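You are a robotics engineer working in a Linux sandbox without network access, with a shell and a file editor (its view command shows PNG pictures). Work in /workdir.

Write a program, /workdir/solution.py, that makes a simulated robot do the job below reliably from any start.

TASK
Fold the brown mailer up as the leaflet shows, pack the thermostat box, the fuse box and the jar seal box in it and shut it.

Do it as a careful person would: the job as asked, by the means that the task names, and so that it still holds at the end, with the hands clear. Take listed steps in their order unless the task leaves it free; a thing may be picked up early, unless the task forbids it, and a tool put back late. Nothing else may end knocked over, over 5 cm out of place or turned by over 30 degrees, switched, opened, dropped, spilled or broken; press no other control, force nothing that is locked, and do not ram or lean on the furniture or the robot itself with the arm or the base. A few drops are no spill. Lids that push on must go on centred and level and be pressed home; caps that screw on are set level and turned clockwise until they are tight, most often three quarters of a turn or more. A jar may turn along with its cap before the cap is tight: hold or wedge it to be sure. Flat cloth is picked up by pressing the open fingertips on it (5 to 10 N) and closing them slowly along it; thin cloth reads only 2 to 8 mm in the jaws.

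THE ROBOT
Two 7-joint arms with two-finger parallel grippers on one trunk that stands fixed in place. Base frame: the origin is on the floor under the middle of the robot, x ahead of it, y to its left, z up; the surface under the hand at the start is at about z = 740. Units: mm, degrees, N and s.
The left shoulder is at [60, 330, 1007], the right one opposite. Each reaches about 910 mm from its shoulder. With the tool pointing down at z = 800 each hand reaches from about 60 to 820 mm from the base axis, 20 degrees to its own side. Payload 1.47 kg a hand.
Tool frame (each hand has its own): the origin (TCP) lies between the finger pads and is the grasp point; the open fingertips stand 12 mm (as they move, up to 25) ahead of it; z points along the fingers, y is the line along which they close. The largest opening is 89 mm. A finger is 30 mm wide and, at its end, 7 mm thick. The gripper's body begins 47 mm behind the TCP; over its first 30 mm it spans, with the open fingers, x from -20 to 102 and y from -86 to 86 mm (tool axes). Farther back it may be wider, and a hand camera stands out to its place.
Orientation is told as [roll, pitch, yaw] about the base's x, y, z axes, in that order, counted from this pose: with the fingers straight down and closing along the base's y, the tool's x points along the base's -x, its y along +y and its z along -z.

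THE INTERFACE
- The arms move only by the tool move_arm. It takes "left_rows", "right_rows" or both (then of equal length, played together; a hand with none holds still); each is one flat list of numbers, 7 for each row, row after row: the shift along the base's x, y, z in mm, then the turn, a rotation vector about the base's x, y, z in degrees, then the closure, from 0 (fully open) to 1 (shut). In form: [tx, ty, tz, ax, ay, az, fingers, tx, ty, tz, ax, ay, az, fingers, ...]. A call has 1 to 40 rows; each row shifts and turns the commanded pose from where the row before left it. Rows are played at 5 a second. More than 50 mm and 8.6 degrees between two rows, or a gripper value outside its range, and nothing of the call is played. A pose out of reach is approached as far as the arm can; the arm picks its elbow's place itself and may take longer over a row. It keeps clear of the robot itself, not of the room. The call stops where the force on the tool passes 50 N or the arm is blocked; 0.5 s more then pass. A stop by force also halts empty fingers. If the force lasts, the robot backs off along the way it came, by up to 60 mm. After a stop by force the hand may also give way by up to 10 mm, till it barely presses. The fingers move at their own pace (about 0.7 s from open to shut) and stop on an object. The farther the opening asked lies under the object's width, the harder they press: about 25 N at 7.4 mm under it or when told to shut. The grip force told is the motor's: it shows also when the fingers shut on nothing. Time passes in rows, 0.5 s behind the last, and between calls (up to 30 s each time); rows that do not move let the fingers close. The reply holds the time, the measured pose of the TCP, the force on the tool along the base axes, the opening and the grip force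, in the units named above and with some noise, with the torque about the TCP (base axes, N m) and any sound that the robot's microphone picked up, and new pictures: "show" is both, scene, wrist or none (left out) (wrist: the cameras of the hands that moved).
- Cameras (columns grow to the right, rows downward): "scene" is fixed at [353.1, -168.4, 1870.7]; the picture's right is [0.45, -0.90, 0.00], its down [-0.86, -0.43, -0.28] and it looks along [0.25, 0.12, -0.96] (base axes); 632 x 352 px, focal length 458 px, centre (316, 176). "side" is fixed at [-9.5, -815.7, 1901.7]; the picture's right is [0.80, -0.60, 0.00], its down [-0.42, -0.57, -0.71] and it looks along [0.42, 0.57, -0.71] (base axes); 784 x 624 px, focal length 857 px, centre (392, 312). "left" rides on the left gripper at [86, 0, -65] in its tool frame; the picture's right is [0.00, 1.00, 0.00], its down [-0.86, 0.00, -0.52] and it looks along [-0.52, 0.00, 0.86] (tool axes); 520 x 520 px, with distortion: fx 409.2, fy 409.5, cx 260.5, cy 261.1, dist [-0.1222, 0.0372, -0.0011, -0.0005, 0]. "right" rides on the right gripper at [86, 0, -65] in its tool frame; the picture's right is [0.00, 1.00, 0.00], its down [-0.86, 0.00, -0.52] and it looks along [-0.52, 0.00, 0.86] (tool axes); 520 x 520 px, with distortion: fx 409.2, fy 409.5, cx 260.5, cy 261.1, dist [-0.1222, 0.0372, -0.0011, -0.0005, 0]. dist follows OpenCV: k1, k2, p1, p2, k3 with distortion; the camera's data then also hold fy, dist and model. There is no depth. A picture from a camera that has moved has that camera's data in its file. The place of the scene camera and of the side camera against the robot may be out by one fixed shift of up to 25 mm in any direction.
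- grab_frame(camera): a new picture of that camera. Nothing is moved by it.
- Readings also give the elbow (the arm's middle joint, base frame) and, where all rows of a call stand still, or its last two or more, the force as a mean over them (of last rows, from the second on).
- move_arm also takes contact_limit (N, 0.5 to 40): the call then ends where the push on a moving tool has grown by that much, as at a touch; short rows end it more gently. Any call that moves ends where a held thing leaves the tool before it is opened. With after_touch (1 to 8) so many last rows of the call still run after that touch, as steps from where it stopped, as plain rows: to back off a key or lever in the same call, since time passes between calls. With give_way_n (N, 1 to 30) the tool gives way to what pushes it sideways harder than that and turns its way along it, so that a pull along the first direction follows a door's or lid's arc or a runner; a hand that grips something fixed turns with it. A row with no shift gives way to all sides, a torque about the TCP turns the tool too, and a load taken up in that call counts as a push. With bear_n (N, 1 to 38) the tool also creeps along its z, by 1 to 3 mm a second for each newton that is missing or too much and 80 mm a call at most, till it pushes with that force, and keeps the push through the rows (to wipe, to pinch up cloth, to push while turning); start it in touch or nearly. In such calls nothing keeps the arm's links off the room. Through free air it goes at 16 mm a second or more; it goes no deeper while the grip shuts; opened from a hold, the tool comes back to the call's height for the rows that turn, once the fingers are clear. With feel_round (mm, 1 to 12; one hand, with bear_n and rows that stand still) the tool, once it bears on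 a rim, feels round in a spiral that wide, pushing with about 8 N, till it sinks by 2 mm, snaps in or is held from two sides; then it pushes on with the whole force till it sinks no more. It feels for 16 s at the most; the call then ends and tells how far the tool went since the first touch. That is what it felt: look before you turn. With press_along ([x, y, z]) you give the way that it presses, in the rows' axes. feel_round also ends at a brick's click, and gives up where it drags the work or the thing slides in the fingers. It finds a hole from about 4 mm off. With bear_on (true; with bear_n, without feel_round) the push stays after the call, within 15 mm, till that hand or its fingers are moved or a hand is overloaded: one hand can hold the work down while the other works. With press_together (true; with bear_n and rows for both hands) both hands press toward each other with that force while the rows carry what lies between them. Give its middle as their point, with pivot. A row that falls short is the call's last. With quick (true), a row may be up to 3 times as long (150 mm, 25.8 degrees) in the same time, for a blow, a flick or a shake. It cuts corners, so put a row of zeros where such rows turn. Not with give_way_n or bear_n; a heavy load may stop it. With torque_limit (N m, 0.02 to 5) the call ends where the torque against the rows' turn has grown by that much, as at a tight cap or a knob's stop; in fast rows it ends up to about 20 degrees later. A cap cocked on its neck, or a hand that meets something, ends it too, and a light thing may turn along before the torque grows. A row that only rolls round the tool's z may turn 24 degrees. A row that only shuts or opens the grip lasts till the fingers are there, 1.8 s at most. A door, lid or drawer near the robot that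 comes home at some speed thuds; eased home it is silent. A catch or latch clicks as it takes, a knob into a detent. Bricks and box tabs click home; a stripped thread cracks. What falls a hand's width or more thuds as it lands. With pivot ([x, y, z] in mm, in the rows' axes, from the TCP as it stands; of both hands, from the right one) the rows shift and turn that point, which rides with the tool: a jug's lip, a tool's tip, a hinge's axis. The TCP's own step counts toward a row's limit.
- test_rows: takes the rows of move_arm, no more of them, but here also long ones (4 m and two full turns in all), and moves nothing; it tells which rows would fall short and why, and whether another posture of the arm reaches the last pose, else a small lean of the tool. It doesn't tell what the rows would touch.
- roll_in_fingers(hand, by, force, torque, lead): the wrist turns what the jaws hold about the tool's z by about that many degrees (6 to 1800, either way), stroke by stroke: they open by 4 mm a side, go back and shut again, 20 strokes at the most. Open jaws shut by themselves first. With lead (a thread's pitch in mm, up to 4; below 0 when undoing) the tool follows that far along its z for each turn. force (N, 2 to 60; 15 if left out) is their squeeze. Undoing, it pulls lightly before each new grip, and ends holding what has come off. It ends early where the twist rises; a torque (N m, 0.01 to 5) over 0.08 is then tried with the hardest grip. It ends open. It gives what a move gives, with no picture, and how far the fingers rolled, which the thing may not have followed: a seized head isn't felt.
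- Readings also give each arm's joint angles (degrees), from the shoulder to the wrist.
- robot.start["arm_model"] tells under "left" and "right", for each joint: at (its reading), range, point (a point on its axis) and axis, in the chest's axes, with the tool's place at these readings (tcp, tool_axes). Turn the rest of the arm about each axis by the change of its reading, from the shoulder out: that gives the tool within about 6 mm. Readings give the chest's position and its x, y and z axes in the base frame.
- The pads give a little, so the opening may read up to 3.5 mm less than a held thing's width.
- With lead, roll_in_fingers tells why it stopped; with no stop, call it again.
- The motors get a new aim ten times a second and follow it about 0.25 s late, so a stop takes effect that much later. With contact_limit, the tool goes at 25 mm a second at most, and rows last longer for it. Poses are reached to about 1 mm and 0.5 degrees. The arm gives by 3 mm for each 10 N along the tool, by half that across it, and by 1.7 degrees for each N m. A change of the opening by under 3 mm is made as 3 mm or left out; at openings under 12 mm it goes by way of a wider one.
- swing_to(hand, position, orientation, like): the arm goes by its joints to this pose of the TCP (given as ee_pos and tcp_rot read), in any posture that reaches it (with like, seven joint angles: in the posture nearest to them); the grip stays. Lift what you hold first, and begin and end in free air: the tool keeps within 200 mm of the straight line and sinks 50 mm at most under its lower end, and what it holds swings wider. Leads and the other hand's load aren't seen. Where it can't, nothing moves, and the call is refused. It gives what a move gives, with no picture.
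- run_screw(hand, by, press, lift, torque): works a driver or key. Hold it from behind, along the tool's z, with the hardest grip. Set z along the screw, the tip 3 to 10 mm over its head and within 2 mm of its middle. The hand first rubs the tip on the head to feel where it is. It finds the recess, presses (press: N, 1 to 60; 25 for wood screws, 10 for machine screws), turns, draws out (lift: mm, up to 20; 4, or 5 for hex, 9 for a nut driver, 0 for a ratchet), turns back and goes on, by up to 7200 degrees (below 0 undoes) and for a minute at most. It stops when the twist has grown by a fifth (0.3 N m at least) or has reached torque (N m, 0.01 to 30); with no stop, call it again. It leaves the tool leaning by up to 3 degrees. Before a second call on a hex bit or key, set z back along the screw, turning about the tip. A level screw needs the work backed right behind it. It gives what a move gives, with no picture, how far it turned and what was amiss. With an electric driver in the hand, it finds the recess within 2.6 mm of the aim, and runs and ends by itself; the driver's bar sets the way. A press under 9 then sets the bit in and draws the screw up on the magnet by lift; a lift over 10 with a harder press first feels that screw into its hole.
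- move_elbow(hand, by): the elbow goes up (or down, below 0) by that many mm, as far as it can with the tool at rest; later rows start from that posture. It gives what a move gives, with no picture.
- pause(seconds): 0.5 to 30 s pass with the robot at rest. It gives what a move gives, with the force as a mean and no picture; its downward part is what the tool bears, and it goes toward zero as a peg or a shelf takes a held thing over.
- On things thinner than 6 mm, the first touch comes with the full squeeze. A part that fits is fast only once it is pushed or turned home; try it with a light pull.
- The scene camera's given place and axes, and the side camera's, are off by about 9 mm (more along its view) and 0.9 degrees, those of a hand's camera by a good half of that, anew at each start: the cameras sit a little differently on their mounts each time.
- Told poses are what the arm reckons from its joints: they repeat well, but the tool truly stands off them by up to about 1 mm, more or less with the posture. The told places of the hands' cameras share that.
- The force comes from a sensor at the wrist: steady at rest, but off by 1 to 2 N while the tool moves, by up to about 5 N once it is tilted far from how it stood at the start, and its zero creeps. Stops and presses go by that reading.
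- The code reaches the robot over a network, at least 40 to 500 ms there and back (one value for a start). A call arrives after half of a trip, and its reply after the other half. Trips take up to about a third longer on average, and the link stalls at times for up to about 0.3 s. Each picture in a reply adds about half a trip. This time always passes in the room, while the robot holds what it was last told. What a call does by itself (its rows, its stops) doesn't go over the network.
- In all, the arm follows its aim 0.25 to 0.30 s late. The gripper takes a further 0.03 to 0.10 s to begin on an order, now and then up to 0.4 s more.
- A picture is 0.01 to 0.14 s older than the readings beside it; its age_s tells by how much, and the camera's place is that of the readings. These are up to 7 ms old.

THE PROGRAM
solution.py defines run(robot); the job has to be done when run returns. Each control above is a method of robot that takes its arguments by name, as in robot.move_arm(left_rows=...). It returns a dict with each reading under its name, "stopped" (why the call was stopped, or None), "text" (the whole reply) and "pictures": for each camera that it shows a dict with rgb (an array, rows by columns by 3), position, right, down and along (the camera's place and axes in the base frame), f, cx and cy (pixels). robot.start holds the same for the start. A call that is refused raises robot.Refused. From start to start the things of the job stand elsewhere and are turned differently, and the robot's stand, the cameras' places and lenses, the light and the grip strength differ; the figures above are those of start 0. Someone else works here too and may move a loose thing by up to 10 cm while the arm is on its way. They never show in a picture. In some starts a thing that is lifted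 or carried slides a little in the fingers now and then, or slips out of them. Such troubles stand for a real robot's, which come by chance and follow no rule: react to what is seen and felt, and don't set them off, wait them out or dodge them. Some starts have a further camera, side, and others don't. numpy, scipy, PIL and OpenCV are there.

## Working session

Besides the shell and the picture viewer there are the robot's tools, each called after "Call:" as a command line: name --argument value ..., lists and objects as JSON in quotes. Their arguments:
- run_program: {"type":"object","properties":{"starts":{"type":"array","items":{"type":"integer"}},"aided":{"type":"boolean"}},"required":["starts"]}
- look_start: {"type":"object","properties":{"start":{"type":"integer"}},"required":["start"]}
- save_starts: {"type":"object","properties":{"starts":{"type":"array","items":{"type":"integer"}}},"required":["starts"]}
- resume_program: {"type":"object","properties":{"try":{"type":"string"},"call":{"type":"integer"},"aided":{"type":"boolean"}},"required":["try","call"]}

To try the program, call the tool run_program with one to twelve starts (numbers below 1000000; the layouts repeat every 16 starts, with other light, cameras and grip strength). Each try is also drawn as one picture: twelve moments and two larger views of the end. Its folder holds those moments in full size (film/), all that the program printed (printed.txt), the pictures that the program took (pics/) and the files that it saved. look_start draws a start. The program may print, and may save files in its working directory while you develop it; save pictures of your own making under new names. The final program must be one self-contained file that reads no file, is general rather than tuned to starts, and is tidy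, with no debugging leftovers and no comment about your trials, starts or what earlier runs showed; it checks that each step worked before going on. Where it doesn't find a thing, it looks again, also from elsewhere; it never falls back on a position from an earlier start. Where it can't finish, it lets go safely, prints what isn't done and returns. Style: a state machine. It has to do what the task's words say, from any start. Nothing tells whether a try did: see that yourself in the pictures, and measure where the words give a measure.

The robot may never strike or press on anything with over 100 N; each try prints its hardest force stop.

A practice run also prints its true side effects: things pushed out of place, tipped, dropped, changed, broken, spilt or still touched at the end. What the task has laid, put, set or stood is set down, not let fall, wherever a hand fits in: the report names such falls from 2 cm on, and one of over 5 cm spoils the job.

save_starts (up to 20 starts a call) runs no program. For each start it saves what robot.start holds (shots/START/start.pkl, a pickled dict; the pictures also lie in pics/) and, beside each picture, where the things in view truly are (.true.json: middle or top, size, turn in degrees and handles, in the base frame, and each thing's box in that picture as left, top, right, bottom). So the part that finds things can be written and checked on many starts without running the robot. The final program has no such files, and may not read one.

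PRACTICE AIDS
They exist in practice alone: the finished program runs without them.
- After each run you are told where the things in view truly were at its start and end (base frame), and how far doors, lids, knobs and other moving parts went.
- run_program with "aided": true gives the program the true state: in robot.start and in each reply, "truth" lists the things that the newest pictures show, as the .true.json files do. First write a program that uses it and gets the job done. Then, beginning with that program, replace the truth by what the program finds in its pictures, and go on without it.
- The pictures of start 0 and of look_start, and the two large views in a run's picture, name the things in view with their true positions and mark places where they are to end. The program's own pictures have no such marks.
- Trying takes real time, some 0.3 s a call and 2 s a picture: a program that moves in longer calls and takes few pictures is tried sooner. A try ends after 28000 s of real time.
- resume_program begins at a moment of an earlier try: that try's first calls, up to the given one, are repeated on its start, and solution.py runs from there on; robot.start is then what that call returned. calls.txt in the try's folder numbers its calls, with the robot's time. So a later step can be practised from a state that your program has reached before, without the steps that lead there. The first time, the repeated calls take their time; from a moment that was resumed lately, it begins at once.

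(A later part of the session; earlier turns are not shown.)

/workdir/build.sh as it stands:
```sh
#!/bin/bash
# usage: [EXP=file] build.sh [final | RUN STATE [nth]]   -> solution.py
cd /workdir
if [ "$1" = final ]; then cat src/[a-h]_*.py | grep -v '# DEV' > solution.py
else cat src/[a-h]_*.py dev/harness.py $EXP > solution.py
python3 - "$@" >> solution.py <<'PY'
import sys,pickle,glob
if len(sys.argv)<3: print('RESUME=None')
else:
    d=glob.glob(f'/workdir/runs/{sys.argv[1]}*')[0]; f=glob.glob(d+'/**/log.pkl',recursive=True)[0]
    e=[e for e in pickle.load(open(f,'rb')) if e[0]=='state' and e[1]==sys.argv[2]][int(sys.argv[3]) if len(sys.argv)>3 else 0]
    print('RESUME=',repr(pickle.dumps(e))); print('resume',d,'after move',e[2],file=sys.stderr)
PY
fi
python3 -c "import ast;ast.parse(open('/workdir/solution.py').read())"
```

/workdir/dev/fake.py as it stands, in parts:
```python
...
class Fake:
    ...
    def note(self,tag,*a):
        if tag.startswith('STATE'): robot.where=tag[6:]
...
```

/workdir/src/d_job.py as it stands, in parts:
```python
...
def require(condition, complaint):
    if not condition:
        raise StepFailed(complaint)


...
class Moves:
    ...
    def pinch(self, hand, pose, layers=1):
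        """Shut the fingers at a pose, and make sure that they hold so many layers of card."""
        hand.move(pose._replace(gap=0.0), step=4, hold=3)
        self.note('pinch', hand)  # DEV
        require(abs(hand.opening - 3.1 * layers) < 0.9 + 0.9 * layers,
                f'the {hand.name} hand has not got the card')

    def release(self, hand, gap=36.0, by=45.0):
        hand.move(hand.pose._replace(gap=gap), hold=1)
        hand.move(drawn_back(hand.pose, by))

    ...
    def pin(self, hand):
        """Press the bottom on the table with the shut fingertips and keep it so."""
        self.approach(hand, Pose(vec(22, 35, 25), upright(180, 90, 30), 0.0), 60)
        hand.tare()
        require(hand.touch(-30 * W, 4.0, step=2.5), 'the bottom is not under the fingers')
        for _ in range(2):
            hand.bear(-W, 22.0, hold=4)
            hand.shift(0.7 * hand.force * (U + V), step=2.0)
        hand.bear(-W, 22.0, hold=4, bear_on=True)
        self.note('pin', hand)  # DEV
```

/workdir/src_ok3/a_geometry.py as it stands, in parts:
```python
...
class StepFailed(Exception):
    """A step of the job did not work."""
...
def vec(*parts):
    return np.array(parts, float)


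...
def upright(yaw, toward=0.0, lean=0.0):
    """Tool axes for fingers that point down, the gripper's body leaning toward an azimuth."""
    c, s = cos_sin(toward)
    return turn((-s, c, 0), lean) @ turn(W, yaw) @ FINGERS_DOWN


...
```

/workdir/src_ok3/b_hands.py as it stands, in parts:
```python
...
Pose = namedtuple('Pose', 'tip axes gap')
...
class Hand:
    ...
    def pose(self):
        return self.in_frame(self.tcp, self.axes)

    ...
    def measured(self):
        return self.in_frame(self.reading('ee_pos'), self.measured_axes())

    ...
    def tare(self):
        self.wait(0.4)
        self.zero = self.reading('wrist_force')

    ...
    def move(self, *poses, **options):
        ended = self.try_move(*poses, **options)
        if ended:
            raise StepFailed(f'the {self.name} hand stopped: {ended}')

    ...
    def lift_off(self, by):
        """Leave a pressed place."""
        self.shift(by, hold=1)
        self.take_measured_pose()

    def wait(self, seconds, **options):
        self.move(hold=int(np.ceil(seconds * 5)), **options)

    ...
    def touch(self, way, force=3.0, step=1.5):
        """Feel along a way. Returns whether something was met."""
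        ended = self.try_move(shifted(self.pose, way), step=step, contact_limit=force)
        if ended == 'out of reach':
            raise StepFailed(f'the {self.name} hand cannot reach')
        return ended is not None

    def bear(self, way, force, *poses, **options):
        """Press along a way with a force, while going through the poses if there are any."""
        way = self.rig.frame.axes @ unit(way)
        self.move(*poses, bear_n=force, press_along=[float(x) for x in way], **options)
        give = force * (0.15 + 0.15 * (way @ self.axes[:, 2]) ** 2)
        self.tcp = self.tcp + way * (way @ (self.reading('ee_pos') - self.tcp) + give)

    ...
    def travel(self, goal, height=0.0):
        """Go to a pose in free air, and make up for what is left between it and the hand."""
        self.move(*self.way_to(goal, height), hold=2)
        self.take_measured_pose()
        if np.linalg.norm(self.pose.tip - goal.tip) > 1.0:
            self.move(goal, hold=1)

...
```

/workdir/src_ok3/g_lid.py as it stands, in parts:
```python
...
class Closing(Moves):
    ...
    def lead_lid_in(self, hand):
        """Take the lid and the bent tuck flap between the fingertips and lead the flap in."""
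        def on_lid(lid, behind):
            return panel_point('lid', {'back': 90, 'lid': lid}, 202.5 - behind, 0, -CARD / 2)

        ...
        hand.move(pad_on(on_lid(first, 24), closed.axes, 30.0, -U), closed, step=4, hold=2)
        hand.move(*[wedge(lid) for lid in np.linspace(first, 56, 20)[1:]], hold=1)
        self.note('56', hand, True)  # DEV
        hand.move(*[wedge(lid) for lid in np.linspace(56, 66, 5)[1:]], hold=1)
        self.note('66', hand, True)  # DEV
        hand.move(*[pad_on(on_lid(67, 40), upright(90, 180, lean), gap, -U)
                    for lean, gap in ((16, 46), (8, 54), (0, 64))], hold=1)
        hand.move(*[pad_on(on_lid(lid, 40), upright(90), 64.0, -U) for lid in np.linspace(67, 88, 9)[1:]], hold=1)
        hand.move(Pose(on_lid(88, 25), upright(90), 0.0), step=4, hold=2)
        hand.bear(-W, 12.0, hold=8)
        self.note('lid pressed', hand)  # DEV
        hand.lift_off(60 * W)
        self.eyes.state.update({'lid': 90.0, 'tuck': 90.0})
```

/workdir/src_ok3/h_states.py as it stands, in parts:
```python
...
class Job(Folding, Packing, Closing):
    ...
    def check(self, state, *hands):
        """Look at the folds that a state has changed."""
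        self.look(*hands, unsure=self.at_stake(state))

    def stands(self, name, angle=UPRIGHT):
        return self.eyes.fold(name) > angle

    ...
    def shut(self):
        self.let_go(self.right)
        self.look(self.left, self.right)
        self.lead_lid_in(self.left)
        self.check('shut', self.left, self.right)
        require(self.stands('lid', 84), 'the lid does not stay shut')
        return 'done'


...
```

```bash
cd /workdir && cat src/b_hands.py
```

```text
# ---------------------------------------------------------------------------------- the hands

FULL_GAP = 88.7
FINGER_END = 6.5
Pose = namedtuple('Pose', 'tip axes gap')
Pose.__doc__ = """The middle between the fingertips, the tool's axes and the opening."""


def tip_ahead(gap):
    """How far the fingertips stand ahead of the TCP at an opening."""
    return np.sqrt(55.0 ** 2 - (gap / 2 - 8.6) ** 2) - 30.0


def gripper_blocks(gap):
    """The ranges along the tool's axes of blocks that hold body, camera, fingers and their links."""
    half, tip = gap / 2, tip_ahead(gap)
    blocks = [((-58, 38), (-56, 56), (-150, -45)), ((0, 112), (-22, 22), (-110, -60))]
    for s in (LEFT, RIGHT):
        blocks += [((-17, 17), (s * (half - 2), s * (half + 15)), (tip - 48, tip + 2)),
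                   ((-20, 20), (s * (half + 5), s * (half + 46)), (tip - 85, tip - 38))]
    return np.sort(blocks, axis=2)


def meets(pose, points):
    """Whether the gripper at a pose would touch any of the points."""
    local = (points - pose.tip) @ pose.axes + vec(0, 0, tip_ahead(pose.gap))
    return any(((local > block[:, 0] - 3) & (local < block[:, 1] + 3)).all(1).any()
               for block in gripper_blocks(pose.gap))


def pad_on(point, axes, gap, push, depth=0.0):
    """The pose with the pad that faces along push on the point, that deep behind its tip."""
    facing = axes[:, 1] * np.sign(axes[:, 1] @ push)
    return Pose(point + facing * gap / 2 + axes[:, 2] * depth, axes, gap)


def back_on(point, axes, push, depth=0.0):
    """The pose of the shut fingers with the back of one on the point, that deep behind its tip."""
    facing = axes[:, 1] * np.sign(axes[:, 1] @ push)
    return Pose(point - facing * FINGER_END + axes[:, 2] * depth, axes, 0.0)


def shifted(pose, by):
    return pose._replace(tip=pose.tip + by)


def turned(pose, axis, angle, about=(0.0, 0.0, 0.0)):
    spin = turn(axis, angle)
    return Pose(spin @ (pose.tip - about) + about, spin @ pose.axes, pose.gap)


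def drawn_back(pose, by):
    return shifted(pose, -by * pose.axes[:, 2])


class Rig:
    """The robot, its latest reply and the frame in which poses are told."""

    def __init__(self, robot):
        self.robot = robot
        self.reply = robot.start
        self.frame = Frame(0, 0, TABLE, 0)
        self.left = Hand(self, 'left', LEFT)
        self.right = Hand(self, 'right', RIGHT)
        self.sounds = []

    def play(self, rows, **options):
        """Play rows for one hand or both. Returns why they ended early, or None, and in which row."""
        count = len(next(iter(rows.values())))
        for first in range(0, count, 40):
            flat = {hand.name + '_rows': [float(x) for row in its[first:first + 40] for x in row]
                    for hand, its in rows.items()}
            self.reply = self.robot.move_arm(**flat, **options)
            text = self.reply['text']
            self.sounds += [line for line in text.split('\n') if line.startswith('heard')]
            ended = self.reply['stopped'] or ('out of reach' if 'out of reach' in text else None)
            if ended:
                for hand in rows:
                    hand.take_measured_pose()
                row = re.search(r'row (\d+)', ended)
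                return ended, first + (int(row.group(1)) if row else 1)
        return None, count


class Hand:
    """One arm. It keeps the commanded pose, from which the rows of the next move start."""

    def __init__(self, rig, name, side):
        self.rig, self.name, self.side = rig, name, side
        self.shoulder = vec(60, side * 330, 1007)
        self.take_measured_pose()
        self.gap = self.opening if self.opening > 4 else 0.0
        self.zero = np.zeros(3)
        self.holds = 0

    def reading(self, what):
        return np.array(self.rig.reply[f'{self.name}_{what}'], float)

    def measured_axes(self):
        return Rotation.from_euler('xyz', self.reading('tcp_rot'), True).as_matrix() @ FINGERS_DOWN

    def take_measured_pose(self):
        self.tcp, self.axes = self.reading('ee_pos'), self.measured_axes()

    def in_frame(self, tcp, axes):
        frame = self.rig.frame
        tip = frame.from_base(tcp + tip_ahead(self.gap) * axes[:, 2])
        return Pose(tip, frame.axes.T @ axes, self.gap)

    @property
    def pose(self):
        return self.in_frame(self.tcp, self.axes)

    @property
    def measured(self):
        return self.in_frame(self.reading('ee_pos'), self.measured_axes())

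    @property
    def opening(self):
        return float(min(self.reading('finger_gap'), FULL_GAP))

    @property
    def force(self):
        """The force on the tool, counted from the last call of tare."""
        return (self.reading('wrist_force') - self.zero) @ self.rig.frame.axes

    def solids(self):
        """Convex solids in the base frame that hold the arm and its gripper."""
        tcp, axes = self.reading('ee_pos'), self.measured_axes()
        solids = [tcp + np.array(list(itertools.product(*block))) @ axes.T for block in gripper_blocks(self.opening)]
        ball = np.array([unit(way) for way in itertools.product((-1, 0, 1), repeat=3) if any(way)])
        joints = [self.shoulder, self.reading('elbow'), tcp - 250 * axes[:, 2], tcp - 150 * axes[:, 2]]
        for a, b, radius in zip(joints, joints[1:], (65, 82, 56)):
            solids += [centre + radius * ball for centre in np.linspace(a, b, 7)]
        return solids

    def tare(self):
        self.wait(0.4)
        self.zero = self.reading('wrist_force')

    def rows(self, poses, step, hold=0, spin_step=8.0):
        """Rows that lead through the poses, and how many of them each pose took."""
        frame, rows, taken = self.rig.frame, [], []
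        for pose in poses:
            axes = frame.axes @ pose.axes
            tcp = frame.to_base(pose.tip) - tip_ahead(pose.gap) * axes[:, 2]
            shift = tcp - self.tcp
            spin = Rotation.from_matrix(axes @ self.axes.T).as_rotvec(degrees=True)
            n = int(np.ceil(max(np.linalg.norm(shift) / step, np.linalg.norm(spin) / spin_step,
                                abs(pose.gap - self.gap) / 22.0, 1) - 1e-6))
            for gap in np.linspace(self.gap, pose.gap, n + 1)[1:]:
                rows.append([*shift / n, *spin / n, np.clip(1 - gap / FULL_GAP, 0, 1)])
            taken.append(n)
            self.tcp, self.axes, self.gap = tcp, axes, pose.gap
        rows += [[0] * 6 + [np.clip(1 - self.gap / FULL_GAP, 0, 1)]] * hold
        return rows, taken

    def try_move(self, *poses, step=45.0, hold=0, **options):
        """Go through the poses. Returns why the move ended early, or None.

        The robot also stops when a flap that only brushed the jaws leaves them: that is no reason.
        """
        for _ in range(4):
            rows, taken = self.rows(poses, step, hold)
            ended, played = self.rig.play({self: rows}, **options)
            if self.holds or 'left the tool' not in (ended or ''):
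                break
            poses = poses[min(np.searchsorted(np.cumsum(taken), played), len(poses) - 1):]
        return ended

    def move(self, *poses, **options):
        ended = self.try_move(*poses, **options)
        if ended:
            raise StepFailed(f'the {self.name} hand stopped: {ended}')

    def shift(self, by, **options):
        self.move(shifted(self.pose, by), **options)

    def lift_off(self, by):
        """Leave a pressed place."""
        self.shift(by, hold=1)
        self.take_measured_pose()

    def wait(self, seconds, **options):
        self.move(hold=int(np.ceil(seconds * 5)), **options)

    def set_gap(self, gap):
        self.move(self.pose._replace(gap=gap), hold=2)

    def touch(self, way, force=3.0, step=1.5):
        """Feel along a way. Returns whether something was met."""
        ended = self.try_move(shifted(self.pose, way), step=step, contact_limit=force)
        if ended == 'out of reach':
            raise StepFailed(f'the {self.name} hand cannot reach')
        return ended is not None

    def bear(self, way, force, *poses, **options):
        """Press along a way with a force, while going through the poses if there are any."""
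        way = self.rig.frame.axes @ unit(way)
        self.move(*poses, bear_n=force, press_along=[float(x) for x in way], **options)
        give = force * (0.15 + 0.15 * (way @ self.axes[:, 2]) ** 2)
        self.tcp = self.tcp + way * (way @ (self.reading('ee_pos') - self.tcp) + give)

    def lean_and_roll(self, pose):
        """A pose's lean as a rotation vector, and its roll from where the wrist has its stop."""
        frame = self.rig.frame
        back = -pose.axes[:, 2]
        across = np.cross(W, back)
        lean = across / max(np.linalg.norm(across), 1e-9) * np.arccos(np.clip(back[2], -1, 1))
        level = Rotation.from_rotvec(-lean).as_matrix() @ pose.axes
        wrist = pose.tip + 250 * back - frame.from_base(self.shoulder)
        return lean, azimuth(wrist) + (azimuth(-level[:, 0]) - azimuth(wrist)) % 360

    def way_to(self, goal, height):
        """Poses that lead to the goal over the given height, the wrist rolling the way it can."""
        start = self.pose
        a = vec(*start.tip[:2], max(height, start.tip[2]))
        b = vec(*goal.tip[:2], max(height, goal.tip[2]))
        (lean_a, roll_a), (lean_b, roll_b) = self.lean_and_roll(start), self.lean_and_roll(goal)
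        roll_b += 360 * np.round((self.bearing(start) - self.bearing(goal)
                                  + wrap(self.bearing(goal) - self.bearing(start))) / 360)
        count = int(np.ceil(max(np.linalg.norm(b - a) / 38, 1,
                                (abs(roll_b - roll_a) + np.degrees(np.linalg.norm(lean_b - lean_a))) / 7.8)))
        poses = [start._replace(tip=a)]
        for k in np.linspace(0, 1, count + 1)[1:]:
            lean = Rotation.from_rotvec(lean_a + k * (lean_b - lean_a)).as_matrix()
            poses.append(Pose(a + k * (b - a), lean @ upright(roll_a + k * (roll_b - roll_a)),
                              start.gap + k * (goal.gap - start.gap)))
        return poses + [goal]

    def bearing(self, pose):
        """The azimuth of the wrist as seen from the shoulder."""
        return azimuth(pose.tip - 250 * pose.axes[:, 2] - self.rig.frame.from_base(self.shoulder))

    def travel(self, goal, height=0.0):
        """Go to a pose in free air, and make up for what is left between it and the hand."""
        self.move(*self.way_to(goal, height), hold=2)
        self.take_measured_pose()
        if np.linalg.norm(self.pose.tip - goal.tip) > 1.0:
            self.move(goal, hold=1)

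    def wander(self, goal, height):
        """Go toward a pose that need not be met, as far as the arm reaches."""
        if np.linalg.norm(self.pose.tip - goal.tip) < 10 and np.allclose(self.pose.axes, goal.axes, atol=0.1):
            return
        ended = self.try_move(*self.way_to(goal, height), hold=2)
        if ended not in (None, 'out of reach'):
            raise StepFailed(f'the {self.name} hand stopped: {ended}')
        self.take_measured_pose()

    def unwind(self):
        """Turn the shoulder's joints back, with the tool at rest, if they have wound up."""
        joints, robot = self.reading('joint angles'), self.rig.robot
        bearing = self.bearing(self.pose) + self.rig.frame.heading
        if abs(joints[0] - bearing) < 60 and abs(joints[2]) < 60:
            return
        try:
            self.rig.reply = robot.swing_to(
                hand=self.name, position=self.reading('ee_pos').tolist(),
                orientation=self.reading('tcp_rot').tolist(), like=[float(bearing), 10.0, 0.0, *joints[3:].tolist()])
        except robot.Refused as refusal:
            print(f'the {self.name} arm keeps its posture: {refusal}')
        self.take_measured_pose()

    def reaches(self, poses):
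        """Whether the arm could go through the poses."""
        state = self.tcp, self.axes, self.gap
        rows, _ = self.rows(poses[:-2][::int(np.ceil(len(poses) / 18))] + poses[-2:], 400.0, spin_step=90.0)
        self.tcp, self.axes, self.gap = state
        reply = self.rig.robot.test_rows(**{self.name + '_rows': [float(x) for row in rows for x in row]})
        return 'every row is in reach' in reply['text']
```

```bash
cd /workdir && python3 - <<'E'
import re
p='src/g_lid.py'; s=open(p).read()
old=s[s.index("        hand.move(Pose(on_lid(88, 25), upright(90), 0.0), step=4, hold=2)"):]
new='''        hand.lift_off(25 * W)
        self.eyes.state.update({'lid': 85.0, 'tuck': 90.0})

    def press_lid(self, hand):
        """Press the lid home with the shut fingertips, and feel that it is down on the walls."""
        hand.travel(Pose(vec(-20, 0, 86), upright(90), 0.0))
        hand.tare()
        require(hand.touch(-34 * W, 4.0, step=3.0), 'the lid is not under the fingers')
        hand.bear(-W, 12.0, hold=8)
        self.note('lid pressed', hand)  # DEV
        height = hand.measured.tip[2]
        hand.lift_off(60 * W)
        require(height < 62, 'the lid does not go down')
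'''
s=s.replace(old,new); open(p,'w').write(s)
p='src/h_states.py'; s=open(p).read()
s=s.replace('''        self.lead_lid_in(self.left)
        self.check('shut', self.left, self.right)
        require(self.stands('lid', 84), 'the lid does not stay shut')
''','''        if not self.stands('lid', 66):
            self.lead_lid_in(self.left)
        self.press_lid(self.left)
        self.check('shut', self.left, self.right)
        require(self.stands('lid', 76), 'the lid does not stay shut')
''')
open(p,'w').write(s)
p='src/d_job.py'; s=open(p).read()
s=s.replace('''        hand.move(pose._replace(gap=0.0), step=4, hold=3)
        self.note('pinch', hand)  # DEV
        require(abs(hand.opening - 3.1 * layers) < 0.9 + 0.9 * layers,
                f'the {hand.name} hand has not got the card')
''','''        for _ in range(2):
            hand.move(pose._replace(gap=0.0), step=4, hold=3)
            self.note('pinch', hand)  # DEV
            if abs(hand.opening - 3.1 * layers) < 0.9 + 0.9 * layers:
                return
        raise StepFailed(f'the {hand.name} hand has not got the card')
''')
open(p,'w').write(s)
E
./build.sh && python3 dev/fake.py 0 4 2>&1 | tail -8; cat dev/harness.py | head -70
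```

```text
0 t 349 places [517 200  12] [555 205  15] [570 115   3] []
front wall: the right hand has not got the card
back wall: the right hand has not got the card
back wall: the right hand has not got the card
back wall: the right hand has not got the card
back wall: the right hand has not got the card
Not done: back wall and the steps after it.
4 t 339 places [513 200  12] [555 205  15] [570 115   3] []


# ================================================================= DEV ONLY
import pickle
VERBOSE=False
np.set_printoptions(precision=1, suppress=True, linewidth=220)
SHORT={'front wall':'F','back wall':'B','right front ear':'eRF','left front ear':'eLF','right back ear':'eRB','left back ear':'eLB','right outer wall':'RO','right wall top':'RT','right inner wall':'RI','left outer wall':'LO','left wall top':'LT','left inner wall':'LI','lid':'LID','tuck flap':'TK','right lid wing':'wR','left lid wing':'wL'}
KEY={'TK':'tuck','F':'front','B':'back','LID':'lid','eRF':('front ear',-1),'eLF':('front ear',1),'eRB':('back ear',-1),'eLB':('back ear',1),'RO':('outer',-1),'RT':('top',-1),'RI':('inner',-1),'LO':('outer',1),'LT':('top',1),'LI':('inner',1),'wR':('wing',-1),'wL':('wing',1)}
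class Spy:
    def __init__(s,robot): s.r=robot; s.T={}; s.fresh={}; s.calls=0; s.pics=0; s.log=[]; s.take(robot.start)
    def __getattr__(s,k): return getattr(s.r,k)
    def take(s,r):
        for t in r.get('truth') or []: s.T[t['name']]=s.fresh[t['name']]=t
    def grab_frame(s,camera):
        r=s.r.grab_frame(camera=camera); s.take(r); s.pics+=1; s.calls+=1; return r
    def swing_to(s,**k):
        s.calls+=1; r=s.r.swing_to(**k); h=k['hand']; print('    SWING',h,f"t={r['time_s']:.0f}",np.array(k['like']),'->',np.array(r[h+'_joint angles']),np.array(r[h+'_ee_pos'])-k['position'],r['stopped'])
        s.log.append(('move',s.calls,h,r[h+'_joint angles'],r[h+'_elbow'],r[h+'_ee_pos'],0)); return r
    def test_rows(s,**k):
        s.calls+=1; return s.r.test_rows(**k)
    def move_arm(s,**k):
        s.fresh={}; s.calls+=1; r=s.r.move_arm(**k)
        s.log+=[('move',s.calls,n,r[n+'_joint angles'],r[n+'_elbow'],r[n+'_ee_pos'],len(k[n+'_rows'])//7) for n in('left','right') if n+'_rows' in k]
        if 'out of reach' in r['text']:
            h=[n for n in('left','right') if n+'_rows' in k][0]
            print(f'    REACH #{s.calls}',*[l[:260] for l in r['text'].split('\n') if 'reach' in l],np.array(r[h+'_ee_pos']),np.array(r[h+'_joint angles']))
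        return r
    def folds(s): return {SHORT[n[13:]]:t['now'] for n,t in s.fresh.items() if n[13:] in SHORT and 'now' in t}
def _note(self,tag,hand=None,show=False):
    r=self.rig.reply; snd=self.rig.sounds[self.heard:]; self.heard=len(self.rig.sounds); spy=self.rig.robot
    if tag.startswith('STATE'): spy.log.append(('state',tag[6:],spy.calls,dict(self.eyes.state),dict(self.eyes.table),self.eyes.edge,self.eyes.board and tuple(self.eyes.board),{h.name:w for h,w in self.holding.items()},set(self.packed))); dump(spy)
    print(f"{tag} t={r['time_s']:.0f} #{spy.calls}",*([hand.name[0],hand.measured.tip,'F',hand.force,'gap',hand.opening] if hand else []),snd or '')
    if show and spy.T:
        spy.grab_frame('scene'); m=spy.fresh.get('brown mailer')
        print('      true',m and (m['centre'],m['yaw']+90),' '.join(f'{k}={v:.0f}' for k,v in sorted(spy.folds().items()) if abs(v)>2))
Moves.note=_note; Moves.heard=0
def dump(spy): pickle.dump(spy.log,open('log.pkl','wb'))
_view,_follow,_spot,_refine,_calibrate=Eyes.view,Eyes.follow,Eyes.spot,Eyes.refine,Eyes.calibrate
def view(self,camera):
    v=_view(self,camera); v.index=self.rig.robot.pics; self.rig.robot.log.append(('view',v.index,camera,np.packbits(v.hidden))); return v
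def report(self,tag):
    spy=self.rig.robot; s=self.state; m=spy.fresh.get('brown mailer'); tf=spy.folds()
    place=np.array([s['x'],s['y'],s['heading']])
    err='' if not m else np.array([s['x']-m['centre'][0],s['y']-m['centre'][1],wrap(s['heading']-m['yaw']-90)])
    fo=' '.join(f"{k}={s.get(n,0):.0f}"+(f"/{tf[k]:.0f}" if k in tf and abs(tf[k]-s.get(n,0))>3.5 else '') for k,n in KEY.items() if (k in tf and abs(tf[k]-s.get(n,0))>3.5) or (n in self.asked))
    print('   ',tag,place,'err',err,f'{self.share:.2f}',fo)
def follow(self,sights,unsure=()):
    f=self.rig.frame; spy=self.rig.robot; self.asked={n for g in unsure for n in g[0]}
    spy.log.append(('follow',[v.index for v,_ in sights],{**self.state,'x':f.origin[0],'y':f.origin[1],'heading':f.heading},unsure,dict(spy.fresh),dict(self.table)))
    ok=_follow(self,sights,unsure); report(self,f"{'see' if ok else 'LOST'} p{sights[0][0].index} "+''.join(v.camera[0] for v,_ in sights)); return ok
def calibrate(self,views):
    _calibrate(self,views); self.share=0; self.asked={}; report(self,'calib'); print('    edge',round(self.edge,1),self.board and np.array([*self.board.middle[:2],*self.board[1:]]))
def item(f):
    def g(self,name,*a):
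        b=f(self,name,*a); t=self.rig.robot.fresh.get(name)
        self.rig.robot.log.append((f.__name__,name,a[-1].index,dict(a[0]) if len(a)>1 else dict(self.state),t,dict(self.table)))
        print('   ',f.__name__,name,f'p{a[-1].index}',b and np.array([b[k] for k in('x','y','z','heading')]),f'{self.share:.2f}',b and t and np.array([b['x']-t['centre'][0],b['y']-t['centre'][1],wrap(b['heading']-t['yaw'],180)])); return b
    return g
Eyes.view,Eyes.follow,Eyes.spot,Eyes.refine,Eyes.calibrate=view,follow,item(_spot),item(_refine),calibrate
def run(robot):
    spy=Spy(robot); job=Job(spy); state='survey'
    if RESUME:
        _,state,spy.calls,job.eyes.state,job.eyes.table,job.eyes.edge,board,holding,job.packed=pickle.loads(RESUME)
        job.eyes.board=board and Patch(*board); job.eyes.keep(job.eyes.state); job.holding={getattr(job,h):w for h,w in holding.items()}
        for h in job.holding: h.gap=0.; h.take_measured_pose()
    import io,contextlib,traceback
    out=io.StringIO()
    try:
        with contextlib.redirect_stdout(out): job.run(state)
    except Exception: out.write('CRASH '+traceback.format_exc()[-900:])
```

```bash
cd /workdir && grep -n "gap" dev/fake.py | head; tail -8 dev/harness.py; python3 dev/fake.py 1 2>&1 | tail -4
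```

```text
33:        for h in s.K: out.update({h+'_ee_pos':s.p[h],h+'_tcp_rot':Rot.from_matrix(s.R[h]@FINGERS_DOWN).as_euler('xyz',True),h+'_finger_gap':s.g[h],h+'_wrist_force':[0,0,0],h+'_elbow':[0,0,1300],h+'_joint angles':s.q[h]})
    import io,contextlib,traceback
    out=io.StringIO()
    try:
        with contextlib.redirect_stdout(out): job.run(state)
    except Exception: out.write('CRASH '+traceback.format_exc()[-900:])
    dump(spy); open('full.txt','w').write(out.getvalue())
    lines=out.getvalue().split('\n')
    print('\n'.join(l[:200] for l in lines if l and (VERBOSE or re.match(r'[a-z ]+: |Not done|The mailer|CRASH|  File|\w+Error|    (REACH|LOST)',l))))
back wall: the right hand has not got the card
back wall: the right hand has not got the card
Not done: back wall and the steps after it.
1 t 345 places [564 200  12] [563 205  15] [570 115   3] []
```

```bash
cd /workdir && cat dev/fake.py
```

```text
"""dry run: ideal robot with IK reach check, stubbed eyes.  usage: fake.py starts..."""
import sys,pickle,glob,json,io,contextlib,numpy as np
sys.path.insert(0,'/workdir/dev')
from kin import Kin
from scipy.spatial.transform import Rotation as Rot
src=''.join(open(f).read() for f in sorted(glob.glob('/workdir/src/[a-h]_*.py')))
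G={}; exec(compile(src,'solution','exec'),G); globals().update({k:v for k,v in G.items() if not k.startswith('__')})
np.set_printoptions(precision=0,suppress=True,linewidth=200)
class Fake:
    class Refused(Exception): pass
    def __init__(s,start):
        s.start=start; s.K={h:Kin(start,h) for h in('left','right')}; s.t=0; s.bad={}; s.where=''
        s.q={h:np.array(start[h+'_joint angles']) for h in s.K}; s.p={h:np.array(start[h+'_ee_pos']) for h in s.K}
        s.R={h:Rot.from_euler('xyz',start[h+'_tcp_rot'],True).as_matrix()@FINGERS_DOWN for h in s.K}; s.g={h:88. for h in s.K}
    def go(s,h,rows,sub=1):
        p,R,q,worst=s.p[h],s.R[h],s.q[h],(0,0)
        for r in np.array(rows).reshape(-1,7):
            n=int(max(1,np.ceil(np.linalg.norm(r[:3])/50),np.ceil(np.linalg.norm(r[3:6])/9)))
            assert sub>1 or (np.linalg.norm(r[:3])<=50.01 and np.linalg.norm(r[3:6])<=8.6),r
            for _ in range(n):
                p=p+r[:3]/n; R=Rot.from_rotvec(r[3:6]/n,True).as_matrix()@R
                q,e,a=s.K[h].ik(p,R,q,12)
                if e>2 or a>1: q,e,a=s.K[h].ik(p,R,q,80)
                if e+a>sum(worst[:2]): worst=(round(e),round(a),q,p)
        return p,R,q,worst,r[6]
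    def move_arm(s,**k):
        for h in s.K:
            if h+'_rows' in k:
                assert 0<len(k[h+'_rows'])<=280
                s.p[h],s.R[h],s.q[h],w,g=s.go(h,k[h+'_rows']); s.g[h]=88.7*(1-g); s.t+=len(k[h+'_rows'])/35+.8
                if w[0]>2 or w[1]>1: s.bad[s.where,h]=max(s.bad.get((s.where,h),(0,0)),w,key=lambda w:w[0]+w[1])
        out={'stopped':None,'text':'heard: click','time_s':s.t}
        for h in s.K: out.update({h+'_ee_pos':s.p[h],h+'_tcp_rot':Rot.from_matrix(s.R[h]@FINGERS_DOWN).as_euler('xyz',True),h+'_finger_gap':s.g[h],h+'_wrist_force':[0,0,0],h+'_elbow':[0,0,1300],h+'_joint angles':s.q[h]})
        return out
    def swing_to(s,hand,position,orientation,like):
        q,e,a=s.K[hand].ik(s.p[hand],s.R[hand],np.array(like),150)
        if e<2 and a<1: s.q[hand]=q
        return s.move_arm()
    def test_rows(s,**k):
        w=s.go('right',k['right_rows'],2)[3]; return {'text':'every row is in reach' if w[0]<=2 and w[1]<=1 else 'no'}
EDGE={0:450,1:497,2:497,3:540,4:446,5:497,6:447,7:450,8:497,9:450,10:450,11:447,12:425,13:545,14:440,15:485}
for st in map(int,sys.argv[1:]):
    start=pickle.load(open(f'/workdir/shots/{st}/start.pkl','rb')); T={}
    for f in glob.glob(f'/workdir/shots/{st}/pics/*.true.json'): T.update({t['name']:t for t in json.load(open(f))['things']})
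    robot=Fake(start); G['require']=lambda *a:None
    def note(self,tag,*a):
        if tag.startswith('STATE'): robot.where=tag[6:]
    Moves.note=note; job=Job(robot); e=job.eyes; m=T['brown mailer']
    B={n:dict(x=T[n]['centre'][0],y=T[n]['centre'][1],z=750,heading=T[n]['yaw']) for n in ITEMS}
    e.view=lambda c:None; e.calibrate=lambda v:None; e.edge=EDGE[st]
    e.board=Patch(vec(*T['fuse box']['centre'][:2],750),269,129,T['fuse box']['yaw']+90)
    e.find_blank=lambda v:e.keep(dict(x=m['centre'][0],y=m['centre'][1],z=740,heading=m['yaw']+90)) or True
    def locate(*a,**k):
        f=job.rig.frame; e.state.update(x=f.origin[0],y=f.origin[1],heading=f.heading); return True
    e.locate=locate; e.spot=lambda n,v:B[n]; e.refine=lambda n,b,v:b; grips=[]
    pg,bn=job.choose_grip,job.bring_nearer
    def plan(b): r=pg(b); grips.append((r.name,r.lean,r.across)); return r
    def near(lean,o):
        bn(lean,o); n=grips[-1][0]; p=job.rig.frame.to_base(job.right.pose.tip); B[n].update(x=p[0],y=p[1])
    job.choose_grip,job.bring_nearer=plan,near
    Hand.touch=lambda s,way,*a,**k:(s.shift(way),False)[1]; Hand.opening=property(lambda s:robot.g[s.name]+(5 if robot.where=='pack' else 0))
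    job.run(); print(st,'t',round(robot.t),'places',*[np.array(p) for p in(job.edge_place(),job.folding_place(15),job.packing_place())],[(n[:4],l,a) for n,l,a in grips])
    for k,w in robot.bad.items(): print('    ',k,*w)
```

```bash
cd /workdir && python3 - <<'E'
p='src/d_job.py'; s=open(p).read()
a=s.index("        for _ in range(2):\n            hand.move(pose._replace(gap=0.0)"); b=s.index("    def release(")
s=s[:a]+'''        def got_it():
            return abs(hand.opening - 3.1 * layers) < 0.9 + 0.9 * layers

        hand.move(pose._replace(gap=0.0), step=4, hold=3)
        if not got_it():
            self.note('late pinch', hand)  # DEV
            hand.wait(1.0)
        self.note('pinch', hand)  # DEV
        require(got_it(), f'the {hand.name} hand has not got the card')

'''+s[b:]
open(p,'w').write(s)
E
./build.sh && python3 dev/fake.py 1 4 2>&1 | tail -8
```

```text
     ('back_wall', 'left') 0 3 [ -27.   45.   -1.  107.   67.   95. -175.] [530. 318. 813.]
   ear back [0. 0. 0.]
   ear front [0. 0. 0.]
   ear back [0. 0. 0.]
   ear front [0. 0. 0.]
The mailer is folded, packed and shut.
4 t 728 places [513 200  12] [555 205  15] [570 115   3] [('ther', 12, True), ('fuse', 12, True), ('jar ', 12, False), ('jar ', 12, True)]
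     ('back_wall', 'left') 0 3 [  -5.   50.  -28.  108.   81.  112. -175.] [525. 320. 814.]
```

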